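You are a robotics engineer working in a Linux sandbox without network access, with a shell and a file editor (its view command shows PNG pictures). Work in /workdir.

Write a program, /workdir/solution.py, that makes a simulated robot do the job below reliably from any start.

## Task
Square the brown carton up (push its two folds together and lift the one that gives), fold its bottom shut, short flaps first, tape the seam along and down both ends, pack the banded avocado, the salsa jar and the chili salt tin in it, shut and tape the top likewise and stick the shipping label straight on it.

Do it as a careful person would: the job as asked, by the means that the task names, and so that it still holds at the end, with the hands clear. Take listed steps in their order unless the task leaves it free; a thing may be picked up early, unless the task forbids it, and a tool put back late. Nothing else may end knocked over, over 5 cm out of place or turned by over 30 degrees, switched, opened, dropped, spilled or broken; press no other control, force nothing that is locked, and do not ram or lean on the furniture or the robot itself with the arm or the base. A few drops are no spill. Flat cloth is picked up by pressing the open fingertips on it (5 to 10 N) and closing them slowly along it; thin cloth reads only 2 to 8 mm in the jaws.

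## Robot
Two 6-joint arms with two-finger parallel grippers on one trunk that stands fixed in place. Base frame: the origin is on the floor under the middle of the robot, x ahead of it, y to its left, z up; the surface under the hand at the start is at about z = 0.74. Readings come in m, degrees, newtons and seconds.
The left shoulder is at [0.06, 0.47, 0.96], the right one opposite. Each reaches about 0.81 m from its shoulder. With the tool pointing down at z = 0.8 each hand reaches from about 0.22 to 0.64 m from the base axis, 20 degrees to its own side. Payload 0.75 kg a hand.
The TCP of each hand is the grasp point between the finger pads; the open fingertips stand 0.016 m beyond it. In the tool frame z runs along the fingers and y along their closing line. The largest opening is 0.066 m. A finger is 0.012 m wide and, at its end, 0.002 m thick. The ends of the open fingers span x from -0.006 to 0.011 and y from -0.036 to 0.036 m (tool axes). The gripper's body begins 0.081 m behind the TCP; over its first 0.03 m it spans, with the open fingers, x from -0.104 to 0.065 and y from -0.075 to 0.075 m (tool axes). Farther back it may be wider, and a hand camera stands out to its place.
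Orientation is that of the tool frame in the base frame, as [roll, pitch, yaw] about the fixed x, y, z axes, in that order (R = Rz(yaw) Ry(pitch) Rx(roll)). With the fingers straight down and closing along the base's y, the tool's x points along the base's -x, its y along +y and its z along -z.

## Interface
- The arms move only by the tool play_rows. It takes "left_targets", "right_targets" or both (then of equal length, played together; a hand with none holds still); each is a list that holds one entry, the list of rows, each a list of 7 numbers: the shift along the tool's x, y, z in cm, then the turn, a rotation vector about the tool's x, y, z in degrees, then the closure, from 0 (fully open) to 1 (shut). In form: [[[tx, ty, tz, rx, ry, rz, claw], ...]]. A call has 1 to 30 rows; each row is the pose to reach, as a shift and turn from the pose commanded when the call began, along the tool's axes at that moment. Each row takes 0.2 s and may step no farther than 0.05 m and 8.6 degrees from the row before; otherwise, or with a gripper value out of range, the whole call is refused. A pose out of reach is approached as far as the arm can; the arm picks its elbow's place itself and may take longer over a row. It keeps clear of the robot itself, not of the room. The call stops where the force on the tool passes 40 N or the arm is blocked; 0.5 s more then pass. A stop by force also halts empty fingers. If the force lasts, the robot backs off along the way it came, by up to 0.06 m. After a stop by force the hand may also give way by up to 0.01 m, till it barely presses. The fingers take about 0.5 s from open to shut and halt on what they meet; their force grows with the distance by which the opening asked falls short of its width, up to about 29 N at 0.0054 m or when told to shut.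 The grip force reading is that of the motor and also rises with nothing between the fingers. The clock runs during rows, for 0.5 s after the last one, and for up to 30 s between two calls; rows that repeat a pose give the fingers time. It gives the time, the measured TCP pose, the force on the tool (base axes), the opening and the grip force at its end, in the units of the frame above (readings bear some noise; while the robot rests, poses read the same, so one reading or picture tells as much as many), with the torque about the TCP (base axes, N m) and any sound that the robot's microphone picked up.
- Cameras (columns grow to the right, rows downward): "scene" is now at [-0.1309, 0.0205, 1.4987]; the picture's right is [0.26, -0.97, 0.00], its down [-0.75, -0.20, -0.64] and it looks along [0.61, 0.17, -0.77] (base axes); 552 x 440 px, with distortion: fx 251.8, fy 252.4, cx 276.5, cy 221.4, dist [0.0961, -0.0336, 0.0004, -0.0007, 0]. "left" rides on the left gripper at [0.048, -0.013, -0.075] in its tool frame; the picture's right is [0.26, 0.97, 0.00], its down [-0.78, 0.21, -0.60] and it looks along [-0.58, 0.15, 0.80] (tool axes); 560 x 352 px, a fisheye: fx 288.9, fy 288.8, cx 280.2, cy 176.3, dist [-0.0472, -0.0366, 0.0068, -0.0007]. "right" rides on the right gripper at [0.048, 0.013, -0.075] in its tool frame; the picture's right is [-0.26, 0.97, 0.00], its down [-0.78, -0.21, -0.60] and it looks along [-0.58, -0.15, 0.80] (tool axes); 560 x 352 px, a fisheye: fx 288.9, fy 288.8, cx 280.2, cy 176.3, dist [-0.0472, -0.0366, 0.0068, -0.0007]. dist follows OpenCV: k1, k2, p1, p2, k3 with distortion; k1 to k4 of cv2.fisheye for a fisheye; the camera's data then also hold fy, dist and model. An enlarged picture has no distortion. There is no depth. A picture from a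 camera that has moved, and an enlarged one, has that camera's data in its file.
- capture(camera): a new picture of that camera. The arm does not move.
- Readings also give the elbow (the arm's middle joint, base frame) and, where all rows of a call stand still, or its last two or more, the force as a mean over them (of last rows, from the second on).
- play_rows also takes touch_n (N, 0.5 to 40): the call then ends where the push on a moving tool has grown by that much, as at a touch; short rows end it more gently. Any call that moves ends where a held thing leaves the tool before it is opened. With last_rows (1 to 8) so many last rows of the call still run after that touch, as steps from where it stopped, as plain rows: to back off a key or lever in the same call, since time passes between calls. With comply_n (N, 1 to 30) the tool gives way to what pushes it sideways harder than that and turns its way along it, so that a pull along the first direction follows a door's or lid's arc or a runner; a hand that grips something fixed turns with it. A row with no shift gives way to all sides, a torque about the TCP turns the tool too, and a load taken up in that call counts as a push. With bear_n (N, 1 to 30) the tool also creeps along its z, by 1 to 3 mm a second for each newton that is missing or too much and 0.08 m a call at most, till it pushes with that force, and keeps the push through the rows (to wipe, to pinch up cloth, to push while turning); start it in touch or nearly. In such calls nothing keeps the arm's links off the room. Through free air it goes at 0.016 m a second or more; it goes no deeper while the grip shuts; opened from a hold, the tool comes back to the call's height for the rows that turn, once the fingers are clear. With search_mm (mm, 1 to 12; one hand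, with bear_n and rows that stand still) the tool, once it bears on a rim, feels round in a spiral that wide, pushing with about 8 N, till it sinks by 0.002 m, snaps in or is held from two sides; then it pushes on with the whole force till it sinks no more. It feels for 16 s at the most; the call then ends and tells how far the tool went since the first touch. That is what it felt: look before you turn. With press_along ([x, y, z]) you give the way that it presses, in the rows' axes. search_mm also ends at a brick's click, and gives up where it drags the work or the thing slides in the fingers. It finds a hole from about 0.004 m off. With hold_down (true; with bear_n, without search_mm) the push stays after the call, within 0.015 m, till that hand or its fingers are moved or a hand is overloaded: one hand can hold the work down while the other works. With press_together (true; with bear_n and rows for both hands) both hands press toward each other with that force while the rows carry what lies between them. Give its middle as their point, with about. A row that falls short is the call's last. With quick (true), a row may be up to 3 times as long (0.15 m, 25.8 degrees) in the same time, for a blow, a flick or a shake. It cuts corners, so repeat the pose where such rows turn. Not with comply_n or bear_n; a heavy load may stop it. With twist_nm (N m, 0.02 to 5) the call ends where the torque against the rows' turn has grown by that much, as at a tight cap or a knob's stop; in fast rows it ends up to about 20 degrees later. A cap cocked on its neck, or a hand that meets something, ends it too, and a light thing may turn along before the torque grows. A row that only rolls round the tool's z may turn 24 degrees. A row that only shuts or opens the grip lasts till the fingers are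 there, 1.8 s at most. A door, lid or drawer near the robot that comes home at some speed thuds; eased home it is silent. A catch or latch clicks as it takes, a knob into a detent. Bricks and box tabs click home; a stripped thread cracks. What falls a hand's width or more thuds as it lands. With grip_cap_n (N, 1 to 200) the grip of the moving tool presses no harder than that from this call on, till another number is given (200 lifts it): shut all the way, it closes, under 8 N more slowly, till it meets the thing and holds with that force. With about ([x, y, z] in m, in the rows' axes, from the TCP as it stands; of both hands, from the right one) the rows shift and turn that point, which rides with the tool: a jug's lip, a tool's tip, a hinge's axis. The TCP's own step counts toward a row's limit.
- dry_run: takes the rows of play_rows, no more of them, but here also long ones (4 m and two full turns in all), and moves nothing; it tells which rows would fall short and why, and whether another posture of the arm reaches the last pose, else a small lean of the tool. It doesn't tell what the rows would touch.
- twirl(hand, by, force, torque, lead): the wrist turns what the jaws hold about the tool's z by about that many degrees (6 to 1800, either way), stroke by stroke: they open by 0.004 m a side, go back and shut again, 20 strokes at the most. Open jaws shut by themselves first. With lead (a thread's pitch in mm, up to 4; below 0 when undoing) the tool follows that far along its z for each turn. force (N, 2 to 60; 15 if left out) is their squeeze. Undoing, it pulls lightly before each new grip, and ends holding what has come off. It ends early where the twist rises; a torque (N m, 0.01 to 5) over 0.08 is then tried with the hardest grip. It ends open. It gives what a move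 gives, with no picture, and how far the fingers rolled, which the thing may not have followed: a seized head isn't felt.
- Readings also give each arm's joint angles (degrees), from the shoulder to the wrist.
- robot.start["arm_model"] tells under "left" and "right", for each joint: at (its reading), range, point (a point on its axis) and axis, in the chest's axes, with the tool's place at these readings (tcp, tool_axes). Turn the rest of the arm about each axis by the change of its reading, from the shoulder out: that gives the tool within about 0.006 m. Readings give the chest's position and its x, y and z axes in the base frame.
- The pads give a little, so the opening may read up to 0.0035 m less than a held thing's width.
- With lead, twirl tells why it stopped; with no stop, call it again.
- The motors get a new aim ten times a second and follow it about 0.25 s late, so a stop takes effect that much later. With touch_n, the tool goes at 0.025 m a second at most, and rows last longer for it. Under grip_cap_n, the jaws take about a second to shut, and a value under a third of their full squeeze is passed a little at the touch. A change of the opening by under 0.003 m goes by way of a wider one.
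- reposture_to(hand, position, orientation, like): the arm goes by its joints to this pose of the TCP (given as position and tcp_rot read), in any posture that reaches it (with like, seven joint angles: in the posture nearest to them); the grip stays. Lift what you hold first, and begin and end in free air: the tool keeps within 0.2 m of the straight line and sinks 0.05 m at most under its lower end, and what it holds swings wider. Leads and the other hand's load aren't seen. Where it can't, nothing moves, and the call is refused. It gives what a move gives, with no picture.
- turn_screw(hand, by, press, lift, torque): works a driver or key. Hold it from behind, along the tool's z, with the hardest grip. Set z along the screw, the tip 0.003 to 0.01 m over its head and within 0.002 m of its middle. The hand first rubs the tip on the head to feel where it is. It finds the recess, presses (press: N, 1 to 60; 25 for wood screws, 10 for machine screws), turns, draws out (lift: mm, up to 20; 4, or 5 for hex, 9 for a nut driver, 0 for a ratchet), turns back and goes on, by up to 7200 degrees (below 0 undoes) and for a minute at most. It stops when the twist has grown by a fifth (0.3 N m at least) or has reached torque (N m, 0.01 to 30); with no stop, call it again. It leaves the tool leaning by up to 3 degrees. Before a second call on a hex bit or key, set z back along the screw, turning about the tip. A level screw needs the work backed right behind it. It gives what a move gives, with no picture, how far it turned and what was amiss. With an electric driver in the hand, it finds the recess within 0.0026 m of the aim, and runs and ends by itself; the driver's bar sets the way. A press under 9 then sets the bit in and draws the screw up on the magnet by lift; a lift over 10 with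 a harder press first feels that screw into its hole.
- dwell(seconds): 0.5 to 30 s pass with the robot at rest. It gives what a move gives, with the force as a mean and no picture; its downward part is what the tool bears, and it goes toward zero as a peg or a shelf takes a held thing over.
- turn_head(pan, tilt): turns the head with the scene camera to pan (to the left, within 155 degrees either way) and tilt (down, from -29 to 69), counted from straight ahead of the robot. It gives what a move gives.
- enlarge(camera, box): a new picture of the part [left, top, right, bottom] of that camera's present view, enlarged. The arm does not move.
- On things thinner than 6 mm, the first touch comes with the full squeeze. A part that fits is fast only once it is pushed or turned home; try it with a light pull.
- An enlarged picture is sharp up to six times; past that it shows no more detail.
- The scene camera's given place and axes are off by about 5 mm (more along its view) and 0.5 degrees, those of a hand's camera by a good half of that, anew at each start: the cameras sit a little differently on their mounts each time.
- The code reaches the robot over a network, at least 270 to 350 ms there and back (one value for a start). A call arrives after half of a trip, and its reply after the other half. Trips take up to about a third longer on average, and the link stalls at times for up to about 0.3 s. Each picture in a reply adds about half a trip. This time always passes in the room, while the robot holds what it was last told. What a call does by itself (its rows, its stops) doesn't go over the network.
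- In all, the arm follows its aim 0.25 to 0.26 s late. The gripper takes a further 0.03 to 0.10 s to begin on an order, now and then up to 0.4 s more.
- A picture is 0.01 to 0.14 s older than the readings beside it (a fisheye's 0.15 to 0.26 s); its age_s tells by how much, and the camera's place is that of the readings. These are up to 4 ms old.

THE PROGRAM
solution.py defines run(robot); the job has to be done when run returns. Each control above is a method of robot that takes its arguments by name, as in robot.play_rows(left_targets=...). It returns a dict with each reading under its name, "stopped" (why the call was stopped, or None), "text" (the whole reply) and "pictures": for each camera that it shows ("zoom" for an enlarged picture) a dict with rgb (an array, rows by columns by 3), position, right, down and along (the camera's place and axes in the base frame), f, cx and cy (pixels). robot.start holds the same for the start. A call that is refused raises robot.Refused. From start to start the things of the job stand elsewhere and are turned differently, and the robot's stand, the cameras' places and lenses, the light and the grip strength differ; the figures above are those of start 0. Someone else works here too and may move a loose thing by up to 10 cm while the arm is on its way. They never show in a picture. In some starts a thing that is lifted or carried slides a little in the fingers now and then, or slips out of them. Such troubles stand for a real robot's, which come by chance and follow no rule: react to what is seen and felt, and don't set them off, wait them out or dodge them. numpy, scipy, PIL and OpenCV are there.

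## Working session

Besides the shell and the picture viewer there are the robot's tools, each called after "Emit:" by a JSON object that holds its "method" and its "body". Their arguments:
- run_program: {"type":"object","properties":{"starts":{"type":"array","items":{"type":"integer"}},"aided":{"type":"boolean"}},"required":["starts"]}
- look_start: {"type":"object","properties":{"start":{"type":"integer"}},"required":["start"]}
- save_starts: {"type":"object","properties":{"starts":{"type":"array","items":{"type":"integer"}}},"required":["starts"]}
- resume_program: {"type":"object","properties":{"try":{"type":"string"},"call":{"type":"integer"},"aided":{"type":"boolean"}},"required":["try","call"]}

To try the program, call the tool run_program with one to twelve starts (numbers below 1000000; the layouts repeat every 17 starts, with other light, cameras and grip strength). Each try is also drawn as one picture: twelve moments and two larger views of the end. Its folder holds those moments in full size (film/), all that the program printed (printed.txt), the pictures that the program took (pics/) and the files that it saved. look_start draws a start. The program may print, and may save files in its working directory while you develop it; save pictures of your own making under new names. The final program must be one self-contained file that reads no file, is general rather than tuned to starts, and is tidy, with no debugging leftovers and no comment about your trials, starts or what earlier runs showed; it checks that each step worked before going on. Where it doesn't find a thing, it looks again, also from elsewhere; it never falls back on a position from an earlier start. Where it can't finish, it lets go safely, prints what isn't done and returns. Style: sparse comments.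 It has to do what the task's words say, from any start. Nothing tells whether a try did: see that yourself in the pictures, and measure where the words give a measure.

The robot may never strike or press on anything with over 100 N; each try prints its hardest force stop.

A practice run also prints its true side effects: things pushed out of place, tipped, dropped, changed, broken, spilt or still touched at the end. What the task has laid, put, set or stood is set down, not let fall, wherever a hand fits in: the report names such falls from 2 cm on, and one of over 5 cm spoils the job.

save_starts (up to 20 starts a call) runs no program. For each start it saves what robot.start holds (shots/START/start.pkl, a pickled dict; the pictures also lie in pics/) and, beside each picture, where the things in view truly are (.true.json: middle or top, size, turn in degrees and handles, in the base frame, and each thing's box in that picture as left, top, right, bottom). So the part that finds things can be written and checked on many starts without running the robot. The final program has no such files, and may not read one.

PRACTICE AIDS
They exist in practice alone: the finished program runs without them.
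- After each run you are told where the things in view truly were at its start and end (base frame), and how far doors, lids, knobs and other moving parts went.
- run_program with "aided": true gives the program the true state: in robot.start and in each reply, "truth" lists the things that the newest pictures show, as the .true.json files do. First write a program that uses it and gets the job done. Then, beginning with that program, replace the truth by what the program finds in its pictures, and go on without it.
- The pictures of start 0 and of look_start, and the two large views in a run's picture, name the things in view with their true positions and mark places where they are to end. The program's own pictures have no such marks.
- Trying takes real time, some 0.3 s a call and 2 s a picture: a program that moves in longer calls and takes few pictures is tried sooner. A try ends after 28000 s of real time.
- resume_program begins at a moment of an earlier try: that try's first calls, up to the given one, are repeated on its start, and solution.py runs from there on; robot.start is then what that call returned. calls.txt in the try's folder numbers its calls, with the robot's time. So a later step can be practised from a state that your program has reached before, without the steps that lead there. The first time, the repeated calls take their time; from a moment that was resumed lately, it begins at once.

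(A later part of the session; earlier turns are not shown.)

```bash
cd /workdir; cat src/10_core.py src/20_camera.py
```

```text
import copy
from collections import namedtuple

import cv2
import numpy as np
from scipy.optimize import least_squares
from scipy.spatial.transform import Rotation

X, Y, Z = np.eye(3)
HANDS = ('left', 'right')
TABLE = 0.74
TIP = np.array([0.0038, 0, 0.0163])
JAWS = 0.066


class Failed(Exception):
    pass


# ---------------------------------------------------------------- geometry

def vec(*v):
    return np.array(v, float)


def norm(v):
    return float(np.linalg.norm(v))


def unit(v):
    return np.asarray(v, float) / norm(v)


def turn(rotvec):
    return Rotation.from_rotvec(rotvec, degrees=True).as_matrix()


def rotvec(R):
    return Rotation.from_matrix(R).as_rotvec(degrees=True)


def rz(angle):
    return turn(Z * angle)


def cos(angle):
    return np.cos(np.radians(angle))


def sin(angle):
    return np.sin(np.radians(angle))


def heading(v):
    return float(np.degrees(np.arctan2(v[1], v[0])))


def wrap(angle, period=360):
    return (angle + period / 2) % period - period / 2


def soft(error, scale):
    """Residuals that count less and less beyond scale."""
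    return error / (1 + (error / scale) ** 2) ** 0.25


def tool(azimuth, tilt, roll=0):
    """Fingers lean by tilt from straight down toward azimuth; at roll 0 they close level."""
    return rz(azimuth) @ turn(-Y * tilt) @ np.diag([-1., 1, -1]) @ rz(roll)


def at_tip(point, R, gap=None, push=None):
    return np.asarray(point, float) - R @ TIP, R, gap, push


# ---------------------------------------------------------------- arms

SHOULDER = {'left': vec(0.06, 0.47, 0.96), 'right': vec(0.06, -0.47, 0.96)}
SENSE = {'left': vec(-1, 1, 1, -1, 1, -1), 'right': np.ones(6)}
LOW, HIGH = vec(-175, -104, 2, -175, -105, -175), vec(175, 70, 178, 175, 126, 175)
STIFFNESS, FRICTION = vec(75, 260, 260, 55, 110, 20), vec(0.05, 0.7, 0.5, 0.2, 0.2, 0.15)
UPPER_ARM, FOREARM, HAND = vec(0.05955, 0, 0.3), 0.3, 0.1996
FLANGE = turn(Y * 90)
ASIDE = vec(0, -30, 115)


def forward(hand, q):
    """TCP, tool axes and Jacobian at the joint angles q."""
    q = q * SENSE[hand]
    waist = rz(q[0])
    fore = waist @ turn(Y * (q[1] + q[2] - 90))
    rolled = fore @ turn(X * q[3])
    bent = rolled @ turn(Y * q[4])
    base = SHOULDER[hand]
    elbow = base + waist @ turn(Y * q[1]) @ UPPER_ARM
    wrist = elbow + fore[:, 0] * FOREARM
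    p = wrist + bent[:, 0] * HAND
    axes = np.array([Z, waist[:, 1], waist[:, 1], fore[:, 0], rolled[:, 1], bent[:, 0]])
    arms = p - np.array([base, base, elbow, wrist, wrist, wrist])
    return p, bent @ turn(X * q[5]) @ FLANGE, np.c_[np.cross(axes, arms), axes].T * SENSE[hand]


def inverse(hand, p, R, near=None):
    """Joint angles for a pose (the wrist posture nearest to near), or None beyond reach."""
    d = p - R[:, 2] * HAND - SHOULDER[hand]
    upper, span = norm(UPPER_ARM), norm(d)
    if not 0.05 < span < upper + FOREARM:
        return None
    crank = np.degrees(np.arctan2(UPPER_ARM[0], UPPER_ARM[2]))
    inner = np.degrees(np.arccos((upper ** 2 + FOREARM ** 2 - span ** 2) / (2 * upper * FOREARM)))
    lift = np.degrees(np.arctan2(np.hypot(d[0], d[1]), d[2])
                      - np.arccos((upper ** 2 + span ** 2 - FOREARM ** 2) / (2 * upper * span)))
    arm = [heading(d), lift - crank, 180 - inner + crank]
    M = (rz(arm[0]) @ turn(Y * (arm[1] + arm[2] - 90))).T @ R @ FLANGE.T
    a, b, c = np.degrees([np.arctan2(M[1, 0], -M[2, 0]), np.arccos(np.clip(M[0, 0], -1, 1)),
                          np.arctan2(M[0, 1], M[0, 2])])
    q = vec(*arm, a, b, c) * SENSE[hand]
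    return q if near is None else min(q, flipped(q), key=lambda q: np.abs(q - near).sum())


def flipped(q):
    return vec(*q[:3], wrap(q[3] + 180), -q[4], wrap(q[5] + 180))


def in_range(q, margin=0):
    return q is not None and (q > LOW + margin).all() and (q < HIGH - margin).all()


def between(a, b, t):
    return a[0] + t * (b[0] - a[0]), a[1] @ turn(t * rotvec(a[1].T @ b[1]))


def joint_way(hand, a, b):
    """Poses on the straight way between the joint angles a and b."""
    fine = [forward(hand, a + t * (b - a))[:2] for t in np.linspace(0, 1, 21)]
    rows = max(max(norm(q - p) / 0.034, norm(rotvec(R.T @ S)) / 6.5) for (p, R), (q, S) in zip(fine, fine[1:]))
    return [forward(hand, a + t * (b - a))[:2] for t in np.linspace(0, 1, int(20 * rows) + 2)[1:]]


def posture(hand, way, now=None):
    """The first joint angles with which the arm follows way best, and its least margin (degrees) on it."""
    poses = way[:1]
    for a, b in zip(way, way[1:]):
        n = int(max(norm(b[0] - a[0]) / 0.04, norm(rotvec(a[1].T @ b[1])) / 10)) + 1
        poses += [between(a, b, k / n) for k in range(1, n + 1)]
    plain = [inverse(hand, *pose[:2]) for pose in poses]
    if any(q is None for q in plain):
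        return None, -180
    options = []
    for first in (plain[0], flipped(plain[0])):
        qs = [first]
        for q in plain[1:]:
            qs.append(min(q, flipped(q), key=lambda q: np.abs(q - qs[-1]).sum()))
        qs = np.array(qs)
        jump = np.abs(np.diff(qs, axis=0)).max(initial=0)
        options.append((first, min((qs - LOW).min(), (HIGH - qs).min(), qs[:, 2].min() - 12, 60 - jump)))
    return max(options, key=lambda o: o[1] if now is None else min(o[1], 15) - np.abs(o[0] - now).max() / 100)


def lattice(*spans):
    """Points (m) that fill a box given by its three spans in mm."""
    ticks = [np.linspace(a, b, int(np.ceil(abs(b - a) / 16)) + 1) for a, b in spans]
    return np.stack(np.meshgrid(*ticks), -1).reshape(-1, 3) / 1000


HAND_BODY = np.vstack([lattice((-18, 18), (-76, 76), (-70, -100)), lattice((45, 65), (-23, 23), (-65, -85)),
                       lattice((-80, -55), (-21, 21), (-86, -86)), lattice((-110, -80), (-21, 21), (-92, -138)),
                       lattice((-35, 35), (-35, 35), (-110, -190))])
FINGER = np.vstack([lattice(xs, ys, (z, z)) for xs, ys, z in (
    ((-1.5, 9.1), (0.7, 0.7), 16.3), ((-6.5, 11.4), (2, 7.5), 2), ((-11.6, 13.6), (3, 14), -12),
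    ((-19, 20), (4, 18), -30), ((-26, 26), (5, 22), -48))])


def hand_points(p, R, gap=None):
    finger = FINGER + Y * (JAWS if gap is None else gap) / 2
    return p + np.vstack([HAND_BODY, finger, finger * vec(1, -1, 1)]) @ R.T


def stretch(hand, p, R):
    return norm(p - R[:, 2] * HAND - SHOULDER[hand])


def within_reach(hand, p, R, most=0.585):
    while stretch(hand, p, R) > most:
        p = p + unit((SHOULDER[hand] - p + R[:, 2] * HAND) * vec(1, 1, 0)) * 0.005
    return p, R


def box_distance(excess):
    return np.linalg.norm(np.maximum(excess, 0), axis=-1) + np.minimum(excess.max(-1), 0)


class Block:
    """A box whose upright edges may be rounded."""

    def __init__(self, centre, axes, size, rounding=0):
        self.centre, self.axes, self.half, self.rounding = centre, axes, np.asarray(size) / 2, rounding

    def distance(self, points):
        d = np.abs((points - self.centre) @ self.axes) - self.half
        return box_distance(np.stack([box_distance(d[..., :2] + self.rounding) - self.rounding, d[..., 2]], -1))


def sag_torque(hand, q):
    """Joint torques of that part of the arm's weight which its motors leave uncompensated."""
    p, R, J = forward(hand, q)
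    waist, wrist = rz(q[0] * SENSE[hand][0]), p - R[:, 2] * HAND
    elbow = SHOULDER[hand] + waist @ turn(Y * q[1]) @ UPPER_ARM
    pivots = np.array([SHOULDER[hand]] * 2 + [elbow] + [wrist] * 3)
    masses = ((0.46, 0.6 * elbow + 0.4 * SHOULDER[hand], 2), (0.42, 0.62 * wrist + 0.38 * elbow, 3),
              (0.48, wrist + R[:, 2] * 0.11, 6))
    return sum(9.81 * m * (np.cross(c - pivots, Z) * J[3:].T).sum(1) * (np.arange(6) < n) for m, c, n in masses)


class Arm:
    """Where an arm is wanted (goal, jaws, push) and what its soft joints have to be told for that."""

    def __init__(self, hand):
        self.hand, self.offset, self.drag, self.trim = hand, np.zeros(6), np.zeros(6), np.zeros(6)
        self.push, self.load, self.lever = np.zeros(3), (0, np.zeros(3)), TIP
        self.held = np.zeros((0, 3))
        self.goal = self.command = self.jaws = self.q = self.aim = None

    def told(self, q, push):
        p, R, J = forward(self.hand, q)
        weight = Z * 9.81 * self.load[0]
        wrench = np.r_[push + weight, np.cross(R @ self.lever, push) + np.cross(R @ self.load[1], weight)]
        aim = q + np.degrees((J.T @ wrench + sag_torque(self.hand, q)) / STIFFNESS) + self.trim
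        if self.aim is not None:
            self.drag = np.clip(self.drag + 12 * (aim - self.aim), -FRICTION, FRICTION)
        self.q, self.aim = q, aim
        return aim + self.drag - self.offset


class Rig:
    """The two arms in true coordinates."""

    def __init__(self, robot):
        self.robot, self.reply, self.ceiling = robot, robot.start, 0.84
        self.arms = {h: Arm(h) for h in HANDS}
        for h, arm in self.arms.items():
            self.adopt(h)
            arm.jaws = self.gap(h)

    def call(self, name, **args):
        reply = getattr(self.robot, name)(**args)
        if 'left_position' in reply:
            self.reply = reply
        return reply

    def reading(self, hand):
        R = Rotation.from_euler('xyz', self.reply[hand + '_tcp_rot'], degrees=True).as_matrix()
        return np.array(self.reply[hand + '_position']), R

    def joints(self, hand):
        coarse = np.delete(np.array(self.reply[hand + '_joint angles'], float), 2)
        p, R, J = forward(hand, coarse)
        seen_p, seen_R = self.reading(hand)
        error = np.r_[seen_p - p, np.radians(rotvec(seen_R @ R.T)) * 0.05]
        J = J * vec(1, 1, 1, 0.05, 0.05, 0.05)[:, None]
        return coarse + np.degrees(np.linalg.solve(J.T @ J + 1e-2 * np.eye(6), J.T @ error))

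    def pose(self, hand):
        return forward(hand, self.joints(hand) + self.arms[hand].offset)[:2]

    def tip(self, hand):
        p, R = self.pose(hand)
        return p + R @ TIP

    def goal(self, hand):
        return self.arms[hand].goal

    def force(self, hand):
        return np.array(self.reply[hand + '_contact_force'])

    def gap(self, hand):
        return self.reply[hand + '_finger_gap']

    def holds(self, hand, width, tolerance=0.009):
        return abs(self.gap(hand) - width) < tolerance

    def adopt(self, hand):
        """After a stop the robot holds the measured pose as its command."""
        arm = self.arms[hand]
        arm.command, arm.goal, arm.push = self.reading(hand), self.pose(hand), np.zeros(3)
        arm.q, arm.aim, arm.drag = self.joints(hand) + arm.offset, None, np.zeros(6)

    def reposture(self, hand, p, R, like=None):
        arm, q = self.arms[hand], inverse(hand, p, R, like)
        if not in_range(q):
            raise Failed(f'the {hand} hand cannot reach {np.round(p, 2)}')
        arm.trim, arm.push = np.zeros(6), np.zeros(3)
        q = arm.told(q, arm.push)
        arm.command, arm.goal = forward(hand, q)[:2], (np.array(p, float), R)
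        angles = Rotation.from_matrix(arm.command[1]).as_euler('xyz', degrees=True)
        if self.call('reposture_to', hand=hand, position=arm.command[0].tolist(), orientation=angles.tolist(),
                     like=np.insert(q, 2, 0).tolist())['stopped']:
            self.adopt(hand)
            raise Failed(f'the {hand} arm was stopped on its way')

    def lowest(self, hand, p, R):
        return np.vstack([hand_points(p, R), p + self.arms[hand].held @ R.T])[:, 2].min()

    def raised(self, hand, p, R):
        """The pose lifted until the hand is over everything on the table, and drawn in where that is out of reach."""
        return within_reach(hand, p + Z * max(0, self.ceiling + 0.015 - self.lowest(hand, p, R)), R, 0.596)

    def swing(self, hand, q):
        """Goes to the joint angles q, by way of the arm's own side if the hand would dip on the direct way."""
        arm, stops = self.arms[hand], [q]
        if min(self.lowest(hand, *pose) for pose in joint_way(hand, arm.q, q)) < self.ceiling:
            stops = [np.r_[ASIDE, arm.q[3:]], np.r_[ASIDE, q[3:]], q]
        arm.trim = np.zeros(6)
        for stop in stops:
            if arm.q[4] * stop[4] < 0:
                straight = arm.q + (stop - arm.q) * arm.q[4] / (arm.q[4] - stop[4])
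                before, after = (np.r_[straight[:4], 15 * np.sign(a[4]), straight[5]] for a in (arm.q, stop))
                self.follow(hand, before)
                self.reposture(hand, *forward(hand, after)[:2], after)
            self.follow(hand, stop)

    def follow(self, hand, q):
        arm = self.arms[hand]
        self.play({hand: [(*pose, arm.jaws, np.zeros(3)) for pose in joint_way(hand, arm.q, q)]})
        if np.abs(self.joints(hand) + arm.offset - q).max() > 12:
            self.reposture(hand, *forward(hand, q)[:2], q)

    def rise(self, hand):
        self.move(**{hand: self.raised(hand, *self.goal(hand))})

    def enter(self, hand, way):
        """Goes over everything to the first pose of way, in the posture that suits the rest of it."""
        q, margin = posture(hand, [self.raised(hand, *way[0][:2])] + way, self.arms[hand].q)
        if margin < 0:
            raise Failed(f'the {hand} hand cannot work at {np.round(way[0][0], 2)}')
        self.rise(hand)
        self.swing(hand, q)
        self.move(**{hand: way[0]})

    def park(self, *hands):
        for hand in hands:
            self.rise(hand)
            self.swing(hand, np.r_[ASIDE, 0, 85, 0])

    def commands(self, rows):
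        """What the arms are told for rows, split up where a step would be too long."""
        told = {h: [] for h in rows}
        for row in zip(*rows.values()):
            before = {h: self.arms[h].command for h in rows}
            for h, (p, R, jaws, push) in zip(rows, row):
                arm = self.arms[h]
                arm.goal, arm.jaws, arm.push = (p, R), jaws, push
                arm.command = forward(h, arm.told(inverse(h, p, R, arm.q), push))[:2]
            n = 1 + int(max(max(norm(self.arms[h].command[0] - p) / 0.048, norm(rotvec(R.T @ self.arms[h].command[1])) / 8.3)
                            for h, (p, R) in before.items()))
            for h, arm in ((h, self.arms[h]) for h in rows):
                told[h] += [(*between(before[h], arm.command, k / n), arm.jaws) for k in range(1, n + 1)]
        return told

    def play(self, rows, **options):
        """Plays rows of (TCP, axes, jaw gap, push) per hand; tells whether all of them ran."""
        for h in rows:
            for p, R, *_ in rows[h]:
                if inverse(h, p, R) is None:
                    raise Failed(f'the {h} hand cannot reach {np.round(p, 2)}')
        start = {h: self.arms[h].command for h in rows}
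        told = self.commands(rows)
        for first in range(0, len(next(iter(told.values()))), 30):
            args = {}
            for h in rows:
                p0, R0 = told[h][first - 1][:2] if first else start[h]
                args[h + '_targets'] = [[[*(R0.T @ (p - p0) * 100).tolist(), *rotvec(R0.T @ R).tolist(),
                                          float(np.clip(1 - jaws / JAWS, 0, 1))]
                                         for p, R, jaws in told[h][first:first + 30]]]
            reply = self.call('play_rows', **args, **options)
            if reply['stopped'] or 'out of reach' in reply['text'] or 'now the measured' in reply['text']:
                for h in rows:
                    self.adopt(h)
                return False
        return True

    def move(self, step=0.025, swing=6, rows=1, **args):
        """Straight moves through waypoints (TCP, axes, gap, push) per hand; None keeps the first three."""
        ways = {h: args.pop(h) for h in HANDS if h in args}
        ways = {h: w if isinstance(w, list) else [w] for h, w in ways.items()}
        now = {h: (*self.goal(h), self.arms[h].jaws, self.arms[h].push) for h in ways}
        path = {h: [] for h in ways}
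        for k in range(max(map(len, ways.values()))):
            then, n = {}, rows
            for h, way in ways.items():
                given = (*(way[k] if k < len(way) else ()), None, None, None, None)
                then[h] = [old if new is None else new for old, new in zip((*now[h][:3], np.zeros(3)), given)]
                n = max(n, np.ceil(norm(then[h][0] - now[h][0]) / step), np.ceil(norm(then[h][3] - now[h][3]) / 5),
                        np.ceil(norm(rotvec(now[h][1].T @ then[h][1])) / swing))
            for h in ways:
                (p0, R0, g0, f0), (p1, R1, g1, f1) = now[h], then[h]
                for t in np.arange(1, n + 1) / n:
                    path[h].append((p0 + t * (p1 - p0), R0 @ turn(t * rotvec(R0.T @ R1)),
                                    g0 + t * (g1 - g0), f0 + t * (f1 - f0)))
            now = then
        return self.play(path, **args)

    def shift(self, hand, by, push=None, **options):
        return self.move(**{hand: (self.goal(hand)[0] + by, None, None, push)}, **options)

    def settle(self, *hands, tolerance=0.0015):
        """Trims the commands until hands that are in free air stand at their goals."""
        for _ in range(3):
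            off = [h for h in hands if norm(self.goal(h)[0] - self.pose(h)[0]) > tolerance]
            for h in off:
                arm = self.arms[h]
                arm.trim += 0.8 * (arm.q - self.joints(h) - arm.offset)
            if not off or not self.move(**{h: () for h in off}):
                break

    def lag(self, hand):
        return self.goal(hand)[0] - self.pose(hand)[0]

    def feel(self, hand, way, force, most, step=0.005, lag=0.003):
        """Steps along way until the hand lags behind, then rests there with that force."""
        free = self.lag(hand) @ way
        for _ in range(int(most / step)):
            if not self.shift(hand, way * step, step=0.003) or self.lag(hand) @ way > free + lag:
                p = self.goal(hand)[0] - way * (self.lag(hand) @ way)
                self.move(**{hand: (p, None, None, way * force)})
                return True
        return False

# ---------------------------------------------------------------- pictures

class View:
    def __init__(self, picture, correction=np.zeros(6)):
        self.data, self.rgb = picture, picture['rgb'].astype(np.float32)
        self.f, self.centre = picture['f'], vec(picture['cx'], picture['cy'])
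        self.size = vec(*picture['rgb'].shape[1::-1])
        self.correct(correction)

    def correct(self, correction):
        d = self.data
        self.axes = turn(correction[:3]) @ np.c_[d['right'], d['down'], d['along']]
        self.origin = np.array(d['position']) + correction[3:]

    def project(self, points):
        """Pixels of points; lens distortion is left out, since only enlarged pictures are measured."""
        v = (np.asarray(points) - self.origin) @ self.axes
        return self.centre + self.f * v[..., :2] / v[..., 2:]

    def ray(self, pixels):
        xy = (np.asarray(pixels, float) - self.centre) / self.f
        return np.concatenate([xy, np.ones_like(xy[..., :1])], -1) @ self.axes.T

    def lift(self, pixels, height):
        d = self.ray(pixels)
        return self.origin + d * (height - self.origin[2]) / d[..., 2:]

    def metres_per_pixel(self, point):
        return (point - self.origin) @ self.axes[:, 2] / self.f


def sample(image, pixels, border=cv2.BORDER_REPLICATE):
    flat = np.asarray(pixels, np.float32).reshape(1, -1, 2)
    parts = [cv2.remap(image, flat[:, i:i + 30000], None, cv2.INTER_LINEAR, borderMode=border)[0]
             for i in range(0, flat.shape[1], 30000)]
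    return np.concatenate(parts).reshape(*np.shape(pixels)[:-1], *image.shape[2:])


class Eye:
    """The head camera, with the error of its mount taken out."""

    def __init__(self, rig):
        self.rig, self.correction = rig, np.zeros(6)
        rig.call('turn_head', pan=-10, tilt=48)
        self.whole = rig.call('capture', camera='scene')['pictures']['scene']

    def look(self, point, radius):
        w = self.whole
        v = (point - w['position']) @ np.c_[w['right'], w['down'], w['along']]
        xy = v[:2] / v[2]
        r2 = xy @ xy
        middle = vec(w['cx'], w['cy']) + w['f'] * xy * (1 + w['dist'][0] * r2 + w['dist'][1] * r2 ** 2)
        size = vec(*w['rgb'].shape[1::-1])
        half = np.minimum(size / size[1] * radius * w['f'] / v[2], size / 2)
        middle = np.clip(middle, half, size - half)
        box = [int(round(c)) for c in (*(middle - half), *(middle + half))]
        return View(self.rig.call('enlarge', camera='scene', box=box)['pictures']['zoom'], self.correction)
```

```bash
cd /workdir; cat src/30_calib.py src/40_sight.py src/45_carton.py src/50_scene.py
```

```text
# ---------------------------------------------------------------- calibration

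PARK = {'left': (vec(0.25, 0.45, 1.04), tool(0, 0)), 'right': (vec(0.25, -0.48, 1.04), tool(0, 0))}
SHOW_POSES = {
    'left': [(0.26, 0.14, 0.92, 160, 45, -160), (0.38, -0.08, 0.90, -110, 50, 0), (0.23, -0.12, 1.05, -110, 60, 0),
             (0.25, -0.21, 0.98, -110, 70, -90), (0.23, -0.17, 1.07, -110, 100, -160),
             (0.39, -0.15, 0.92, -90, 85, -130), (0.29, 0.14, 0.89, -90, 50, -110), (0.24, 0.14, 0.96, -130, 80, -120)],
    'right': [(0.29, -0.28, 0.87, 160, 35, 30), (0.39, -0.29, 0.88, 140, 35, 10), (0.22, -0.20, 1.03, 80, 55, -40),
              (0.22, 0.04, 1.01, 160, 80, 10), (0.26, 0.14, 0.95, 130, 55, 100), (0.31, 0.14, 0.90, 120, 60, 120),
              (0.32, -0.25, 0.94, 140, 75, 130), (0.39, -0.26, 0.93, 70, 75, 120)]}
FINGER_END = np.array([(x, y, 16.3) for x in (-1.5, 9.1) for y in (0.3, 1.1)]
                      + [(x, y, -12) for x in (-11.6, 13.6) for y in (2.7, 14.4)]) / 1000


def finger_ends(gap):
    """Corners of the ends of both fingers in tool axes, the four at the tip first."""
    return (FINGER_END + Y * gap / 2) * vec([1, 1, 1], [1, -1, 1])[:, None]


def finger_outline(view, p, R, gap):
    """Points of the fingers' outline in tool axes, with their outward normals in the picture."""
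    points, normals = [], []
    for corners in finger_ends(gap):
        uv = view.project(p + corners @ R.T)
        hull = cv2.convexHull(uv.astype(np.float32), returnPoints=False)[:, 0]
        for a, b in zip(hull, np.roll(hull, -1)):
            length = norm(uv[b] - uv[a])
            if min(a, b) < 4 and length > 4:
                n = vec(uv[b, 1] - uv[a, 1], uv[a, 0] - uv[b, 0]) / length
                for t in np.linspace(0.15, 0.85, 5 if length > 15 else 2):
                    points.append(corners[a] + t * (corners[b] - corners[a]))
                    normals.append(n * np.sign(n @ (uv[a] - uv.mean(0))))
    return np.array(points), np.array(normals)


class Sighting:
    """One picture of a hand's open fingers."""

    def __init__(self, hand, q, gap, view):
        self.hand, self.q, self.gap, self.view = hand, q, gap, view
        warm = np.log(view.rgb[..., 0] - 0.5 * view.rgb[..., 2] + 30)
        self.image = cv2.GaussianBlur(warm, (0, 0), 1.2)
        self.points = self.normals = self.found = None

    def pixels(self, x):
        self.view.correct(x[12:])
        p, R, _ = forward(self.hand, self.q + (x[:6] if self.hand == 'left' else x[6:12]))
        return self.view.project(p + self.points @ R.T)

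    def search(self, x, reach, each):
        """Finds the outline within reach (m) of where x puts it, as a whole or point by point."""
        self.view.correct(x[12:])
        p, R, _ = forward(self.hand, self.q + (x[:6] if self.hand == 'left' else x[6:12]))
        self.points, self.normals = finger_outline(self.view, p, R, self.gap)
        self.scale = self.view.metres_per_pixel(p)
        uv, n, span = self.pixels(x), self.normals, reach / self.scale
        if each:
            tried = uv + np.arange(-span, span, 0.25)[:, None, None] * n
            rise = sample(self.image, tried + 1.5 * n) - sample(self.image, tried - 1.5 * n)
            self.found, self.weight = tried[rise.argmax(0), np.arange(len(uv))], rise.max(0) > 0.2
        else:
            grid = np.arange(-span, span, 2)
            tried = uv + np.stack(np.meshgrid(grid, grid), -1).reshape(-1, 1, 2)
            rise = np.clip(sample(self.image, tried + 5 * n) - sample(self.image, tried - 5 * n), -0.6, 0.6)
            self.found, self.weight = tried[rise.mean(1).argmax()], np.full(len(uv), 1.0)

    def errors(self, x):
        return ((self.pixels(x) - self.found) * self.normals).sum(1) * self.scale * 1000 * self.weight


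def fit_offsets(sightings):
    """Joint offsets of both arms and the camera's correction that explain the sightings."""
    spread = np.r_[[1, 1, 1, 2.5, 2.5, 2.5] * 2, [0.4] * 3, [0.004] * 3]
    x = np.zeros(18)
    for reach, each in ((0.04, False), (0.012, False), (0.004, True), (0.003, True)):
        for s in sightings:
            s.search(x, reach, each)
        x = least_squares(lambda x: np.concatenate([0.2 * soft(s.errors(x), 1.5) for s in sightings] + [x / spread]),
                          x, x_scale=spread, ftol=1e-4).x
    agree = np.concatenate([(np.abs(s.errors(x)) < 1.5) & s.weight for s in sightings])
    return x, agree.mean()


def calibrate(rig, eye):
    sightings = []
    for hand in HANDS:
        for *p, azimuth, tilt, roll in SHOW_POSES[hand]:
            try:
                rig.reposture(hand, vec(*p), tool(azimuth, tilt, roll))
            except rig.robot.Refused:
                continue
            sightings.append(Sighting(hand, rig.joints(hand), rig.gap(hand), eye.look(rig.tip(hand), 0.075)))
        rig.reposture(hand, *PARK[hand])
    x, agreement = fit_offsets(sightings)
    if agreement < 0.5:
        raise Failed('the fingers were not seen well enough to guide the arms')
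    rig.arms['left'].offset, rig.arms['right'].offset, eye.correction = np.split(x, 3)
    for hand in HANDS:
        rig.move(**{hand: PARK[hand]})



# ---------------------------------------------------------------- finding things by their colours

# Bounds of brightness, red over green and green over blue, as logarithms relative to the table's wood.
TONES = {'card': ((-0.1, 0.44), (-0.135, -0.05), (-0.26, -0.04)),
         'tray': ((-0.2, 0.9), (-0.25, -0.11), (-0.32, 0)),
         'yellow': ((-0.9, 0.8), (-0.2, 0.3), (0.42, 4)),
         'gold': ((-0.8, 0.4), (-0.2, -0.02), (0.08, 0.5)),
         'peel': ((-3, -0.2), (-0.8, -0.23), (-0.36, 0.7)),
         'red': ((-2, 0.4), (0.45, 3), (-0.7, -0.05)),
         'tape': ((-1.6, 0.3), (0.05, 0.35), (0.2, 1.1)),
         'white': ((0.35, 2), (-0.42, -0.19), (-0.62, -0.28)),
         'slate': ((-3, 0), (-0.8, -0.24), (-1, -0.4)),
         'shade': ((-3, -0.05), (-0.3, 0.2), (-0.4, 0.3))}


def tones(rgb):
    level = np.log(cv2.GaussianBlur(rgb, (0, 0), 0.8) + 8)
    return np.stack([level.mean(-1), level[..., 0] - level[..., 1], level[..., 1] - level[..., 2]], -1)


def wood_tone(view):
    """The table is the most strongly coloured of the large surfaces in front of the robot."""
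    seen = sample(tones(view.rgb), view.project(lattice((300, 620), (-620, 320), (740, 740))))
    colour = seen[:, 1] + seen[:, 2]
    low, high = np.percentile(colour, (60, 88))
    return np.median(seen[(colour > low) & (colour < high)], 0)


def likeness(view, wood, name):
    low, high = np.array(TONES[name]).T + wood
    tone = tones(view.rgb)
    return np.clip(np.minimum(tone - low, high - tone) / vec(0.2, 0.04, 0.08) + 0.5, 0, 1).min(-1).astype(np.float32)


def cuboid(*spans):
    return np.stack(np.meshgrid(*spans), -1).reshape(-1, 3) / 1000


def drum(radius, heights, x=0, y=0):
    return np.array([(x + radius * cos(a), y + radius * sin(a), z) for a in range(0, 360, 15) for z in heights]) / 1000


class Thing:
    """Something that lies on the table, made of convex parts (corners, tone, weight) about its place."""

    def __init__(self, name, height, parts, period=360):
        self.name, self.height, self.parts, self.period = name, height, parts, period
        self.radius = max(np.linalg.norm(corners, axis=1).max() for corners, _, _ in parts)
        self.place, self.yaw, self.score = None, 0, 0

    def block(self):
        corners = np.vstack([corners for corners, _, _ in self.parts])
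        low, high = np.r_[corners.min(0)[:2], TABLE - self.place[2]], corners.max(0)
        return Block(self.place + rz(self.yaw) @ (low + high) / 2, rz(self.yaw), high - low + 0.004,
                     0.022 if self.name in GOODS else 0.01)

    def match(self, view, wood, near, reach, yaws, pitch):
        """Tries every place within reach of near and every yaw; the parts must show and stand out from round them."""
        near, rim = vec(near[0], near[1], self.height), max(2, int(0.008 / pitch))
        half = int(1.2 * self.radius / pitch) + rim + 2
        ticks = np.arange(-half - int(reach / pitch), half + int(reach / pitch) + 1) * pitch
        pixels = view.project(near + np.stack(np.meshgrid(ticks, ticks, 0.0), -1)[:, :, 0])
        plans = {tone: sample(likeness(view, wood, tone), pixels, cv2.BORDER_CONSTANT) for _, tone, _ in self.parts}
        self.score = -1
        for yaw in yaws:
            total = 0
            for corners, tone, weight in self.parts:
                outline = (view.lift(view.project(near + corners @ rz(yaw).T), self.height) - near)[:, :2] / pitch + half
                inside = np.zeros((2 * half + 1,) * 2, np.uint8)
                cv2.fillConvexPoly(inside, cv2.convexHull(np.int32(outline * 16)), 255, cv2.LINE_AA, 4)
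                ring = cv2.dilate(inside, cv2.getStructuringElement(cv2.MORPH_ELLIPSE, (2 * rim + 1,) * 2)) - inside
                kernel = np.float32(inside / inside.sum() - 0.7 * ring / ring.sum())
                total = total + weight * cv2.matchTemplate(plans[tone], kernel, cv2.TM_CCORR)
            _, score, _, (i, j) = cv2.minMaxLoc(total)
            if score > self.score:
                self.score, self.yaw, self.place = score, wrap(yaw), near + vec(ticks[i + half], ticks[j + half], 0)

    def search(self, view, wood, near, reach):
        self.match(view, wood, near, reach, np.arange(0, self.period, min(15, 1 / self.radius)), self.radius / 30 + 0.001)

    def refine(self, view, wood):
        for reach, steps in ((0.012, np.arange(-12, 13, 3)), (0.004, np.arange(-2, 2.1, 0.5))):
            self.match(view, wood, self.place, reach, self.yaw + (steps if self.period > 1 else vec(0)),
                       min(0.001, self.radius / 80))


def egg():
    """The avocado, with its widest section at x = 0."""
    rings = [((47 if a < 90 else 36) * cos(a), 27 * sin(a)) for a in range(0, 181, 15)]
    return np.array([(x, r * cos(a), r * sin(a)) for x, r in rings for a in range(0, 360, 20)]) / 1000


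GOODS = ('tin', 'avocado', 'jar')
TRAY_FLOOR, LABEL_HEIGHT = TABLE + 0.005, TABLE + 0.075


def known_things():
    return {thing.name: thing for thing in (
        Thing('flat carton', TABLE + 0.01, [(cuboid((-170, 170), (-120, 120), (0,)), 'card', 0.85)]
              + [(cuboid((-33, -26), (52 * s, 118 * s), (0,)), 'shade', 0.075) for s in (-1, 1)]),
        Thing('tray', TABLE + 0.013, [(cuboid((-100, 100), (-80, 80), (-8, 0)), 'tray', 1)], 180),
        Thing('avocado', TRAY_FLOOR + 0.027, [(egg(), 'peel', 1.2), (cuboid((-6, 6), (-14, 14), (25,)), 'peel', -0.15)]),
        Thing('jar', TRAY_FLOOR + 0.066, [(drum(21.5, (0,)), 'gold', 1), (drum(22, (-32,)), 'yellow', -0.5)], 1),
        Thing('tin', TRAY_FLOOR + 0.032, [(drum(24, (-32, 0)), 'yellow', 1)], 1),
        Thing('label', LABEL_HEIGHT, [(cuboid((-57, 57), (-38, 38), (0,)), 'white', 0.7),
                                      (cuboid((-31, 82), (-60, 60), (-70, 0)), 'slate', 0.3)]),
        Thing('tape gun', TABLE + 0.029, [(cuboid((-153, -33), (-28.5, -6.5), (-18, 18)), 'red', 0.45),
                                          (drum(36, (25,), 33.5, 7.5), 'red', 0.35),
                                          (drum(55, (-24, 24), 33.5, 7.5), 'tape', 0.2)]))}


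# ---------------------------------------------------------------- the opened carton

LENGTH, WIDTH, WALL, FLAP, CARD = 0.2, 0.14, 0.102, 0.07, 0.0035
END, HALF_WIDTH, HALF_DEPTH, SHORT_DROP = LENGTH / 2 + CARD, WIDTH / 2 + CARD, WALL / 2, 0.004
FLAPS = ('far', 'left', 'near', 'right')


def anneal(score, start, spread, scales):
    """The parameters near start with the best score(candidates, scale), sought on ever finer scales."""
    random = np.random.default_rng(0)
    tried = start + spread * random.normal(size=(6000, len(start)))
    for scale in scales:
        value = score(tried, scale) - 0.002 * (((tried - start) / (spread + 1e-9)) ** 2).sum(1)
        best = tried[np.argsort(-value)[:60]]
        noise = np.minimum(spread, np.maximum(0.5 * best.std(0), spread * scale * 25))
        tried = np.repeat(best, 20, 0)
        tried += noise * random.normal(size=tried.shape) * (random.random(tried.shape) < 0.5)
        tried[::20] = best
    return best[:5].mean(0), score(best[:1], scales[-1])[0]


def hidden(origin, points, panels):
    """Which points lie behind one of the panels (corner and two sides each), seen from origin."""
    behind = np.zeros(len(points), bool)
    for corner, a, b in panels:
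        s, t, out = (np.linalg.inv(np.c_[a, b, unit(np.cross(a, b))]) @ (np.vstack([origin, points]) - corner).T)
        part = out[0] / (out[0] - out[1:])
        s, t = s[0] + part * (s[1:] - s[0]), t[0] + part * (t[1:] - t[0])
        behind |= (out[0] * out[1:] < 0) & (np.abs(out[1:]) > 0.003) & (np.abs(s - 0.5) < 0.49) & (np.abs(t - 0.5) < 0.49)
    return behind


class Carton:
    """Middle of the rim; u runs along the seam, n across it to the left; depth is from the rim to the other end."""

    def __init__(self, centre, yaw, depth, lying=False):
        self.centre, self.yaw, self.depth, self.lying = centre, yaw, depth, lying
        self.skew, self.flaps, self.score = 0, dict.fromkeys(FLAPS, 0), 0

    @property
    def u(self):
        return rz(self.yaw)[:, 0]

    @property
    def n(self):
        return rz(self.yaw)[:, 1]

    def at(self, along, across=0, up=0):
        return self.centre + self.u * along + self.n * across + Z * up

    def hinge(self, name):
        """Middle of a flap's hinge and the level direction in which the flap folds."""
        if name in ('near', 'far'):
            side = 1 if name == 'far' else -1
            return self.at(side * LENGTH / 2, 0, -SHORT_DROP), rz(self.skew) @ self.u * -side
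        side = 1 if name == 'left' else -1
        return self.centre + rz(self.skew) @ self.n * side * WIDTH / 2, self.n * -side

    def on_flap(self, name, angle, radius, off=0):
        """A point over the outer face of a flap that is folded in by angle, and that face's normal."""
        hinge, inward = self.hinge(name)
        normal = Z * sin(angle) - inward * cos(angle)
        return hinge + (inward * sin(angle) + Z * cos(angle)) * radius + normal * (CARD + off), normal

    def block(self):
        top = max(FLAP * cos(min(self.flaps.values())), CARD)
        axes = rz(self.yaw) @ turn(X * 90 * self.lying)
        return Block(self.centre + axes[:, 2] * (top - self.depth) / 2, axes, (2 * END, 2 * HALF_WIDTH, top + self.depth))

    def edges(self, x):
        """End points of each side's six edges for rows x of (x, y, yaw, skew, four flap angles)."""
        zero = 0 * x[:, :1]
        u, n = X + zero, np.c_[-sin(x[:, 3]), cos(x[:, 3]), zero]
        square = np.cross(n, Z)
        sides = ((u * LENGTH, n * WIDTH, square), (n * WIDTH, u * LENGTH, Y + zero),
                 (-u * LENGTH, n * WIDTH, -square), (-n * WIDTH, u * LENGTH, -Y + zero))
        edges = []
        for k, (middle, side, out) in enumerate(sides):
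            angle, short = x[:, 4 + k, None], k % 2 == 0
            hinge, span = middle / 2 - Z * SHORT_DROP * short, side * (0.48 if short else 0.5)
            root = hinge + (out * cos(angle) + Z * sin(angle)) * CARD / 2
            free = root + (Z * cos(angle) - out * sin(angle)) * FLAP
            wall, foot = hinge + out * CARD, middle / 2 + out * CARD - Z * self.depth
            corner = side * (0.52 if k in (0, 3) else -0.52)
            edges += [(free - span, free + span), (root - span, free - span), (root + span, free + span),
                      (wall - span, wall + span), (foot - span, foot + span), (foot + corner, wall + corner)]
        local = np.moveaxis(np.array(edges), 2, 0) @ turn(X * 90 * self.lying).T
        c, s = cos(x[:, 2, None, None]), sin(x[:, 2, None, None])
        return np.stack([x[:, 0, None, None] + c * local[..., 0] - s * local[..., 1],
                         x[:, 1, None, None] + s * local[..., 0] + c * local[..., 1], self.centre[2] + local[..., 2]], -1)

    def fit(self, view, reach, skew):
        """Lays the carton's edges on those of the picture."""
        level, size = tones(view.rgb)[..., 0], view.metres_per_pixel(self.centre)
        along = (np.arange(9) + 0.5)[:, None] / 9
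        x = vec(*self.centre[:2], self.yaw, self.skew, *self.flaps.values())
        bent = np.where(x[4:] > 85, 0.0, np.where(x[4:] > 15, 8, 4))

        def score(tried, scale):
            ends = view.project(self.edges(tried)).astype(np.float32)
            run = ends[:, :, 1] - ends[:, :, 0]
            across = run[..., ::-1] * vec(1, -1) / (np.linalg.norm(run, axis=-1, keepdims=True) + 1e-6) * scale / size
            pixels = (ends[:, :, :1] + along * run[:, :, None]).reshape(len(tried), -1, 3, 2)[:, seen]
            across = np.repeat(across, 3, 1)[:, seen, None]
            image = cv2.GaussianBlur(level, (0, 0), 0.7 * scale / size)
            step = np.abs((sample(image, pixels + across) - sample(image, pixels - across)).mean(-1))
            return step / (step + 0.15) @ weight[seen] / weight[seen].sum()

        for spread, scales in ((vec(reach, reach, reach * 330, skew, *bent / 2), (0.005, 0.004, 0.003, 0.002, 0.002)),
                               (vec(0.003, 0.003, 1.5, min(skew, 2), *bent), (0.002, 0.0015, 0.001, 0.001, 0.001))):
            e = self.edges(x[None])[0]
            middles = (e[:, :1] + along[1::3] * (e[:, 1:] - e[:, :1])).reshape(-1, 3)
            panels = [(e[k + 1, 0], e[k + 2, 0] - e[k + 1, 0], e[k + 1, 1] - e[k + 1, 0]) for k in range(0, 24, 6)] \
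                + [(e[k + 4, 0], e[k + 4, 1] - e[k + 4, 0], e[k + 3, 0] - e[k + 4, 0]) for k in range(0, 24, 6)]
            kinds = [(2, 1, 1, min(1, abs(angle) / 40), 0.7, 1.5) for angle in x[4:]]
            weight = np.repeat(np.ravel(kinds) * np.linalg.norm(e[:, 1] - e[:, 0], axis=1) ** 0.5, 3)
            seen = ~hidden(view.origin, middles, panels)
            x, self.score = anneal(score, x, spread, scales)
        self.centre, self.yaw, self.skew = vec(*x[:2], self.centre[2]), x[2], x[3]
        self.flaps = dict(zip(FLAPS, x[4:]))


# ---------------------------------------------------------------- what is where

WORK, WORK_YAW = vec(0.41, -0.17, 0), -30
PLATFORM = Block(vec(-0.08, 0, 0.415), np.eye(3), (0.6, 2, 0.83))
TABLE_TOP = Block(vec(0.5, 0, TABLE - 0.1), np.eye(3), (1, 2, 0.2))


class Scene:
    def __init__(self, rig, eye):
        self.rig, self.eye, self.things, self.carton = rig, eye, known_things(), None
        self.wood = wood_tone(eye.look(WORK + Z * TABLE, 0.5))

    def floor(self, place):
        return TRAY_FLOOR if self.things['tray'].block().distance(vec(*place[:2], TRAY_FLOOR)) < 0 else TABLE

    def look_for(self, name, near, reach):
        """Whether the thing shows within reach of near; only then is its known place changed."""
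        thing = copy.copy(self.things[name])
        thing.search(self.eye.look(vec(*near[:2], thing.height), 0.85 * reach + thing.radius), self.wood, near, reach)
        if thing.score < 0.25:
            return False
        if name in GOODS:
            thing.height = self.floor(thing.place) + GRASPS[name].rest
        thing.refine(self.eye.look(thing.place, thing.radius + 0.04), self.wood)
        if thing.score < (0.3 if name == 'tray' else 0.45):
            return False
        self.things[name] = thing
        return True

    def find(self, name, near=None, reach=0.12):
        """Looks again with the arms out of the way and over a wider field if the thing does not show."""
        near = self.things[name].place if near is None else near
        if not self.look_for(name, near, reach):
            self.rig.park(*(h for h in HANDS if not self.rig.arms[h].load[0]))
            if not (self.look_for(name, near, reach) or self.look_for(name, near, reach + 0.15)):
                raise Failed(f'the {name} was not found')
        return self.things[name]

    def survey(self):
        self.find('tray', vec(0.42, 0.15), 0.25)
        for name in GOODS:
            self.find(name, self.things['tray'].place, 0.15)
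        self.find('label', vec(0.55, 0.1), 0.25)
        self.find('tape gun', vec(0.45, -0.45), 0.22)

    def moved(self, name):
        before = self.things[name]
        self.look_for(name, before.place, 0.12)
        now = self.things[name]
        return norm(now.place - before.place) > 0.005 or abs(wrap(now.yaw - before.yaw, now.period)) > 7

    def measure(self, reach=0.015, skew=2):
        carton = self.carton
        carton.fit(self.eye.look(carton.block().centre, 0.14 + 2 * reach), reach, skew)
        return carton

    def obstacles(self, *but):
        things = [thing for name, thing in self.things.items() if name not in but and thing.place is not None]
        return [thing.block() for thing in things + [self.carton] * bool(self.carton)] + [PLATFORM, TABLE_TOP]


def clearance(points, blocks):
    return min(block.distance(points).min() for block in blocks)


def ease(hand, way):
    """How far (degrees or mm, whichever is less) the arm stays from its limits on way."""
    slack = 1000 * (0.6 - max(stretch(hand, *pose[:2]) for pose in way))
    return slack if slack < 0 else min(slack, posture(hand, way)[1])
```

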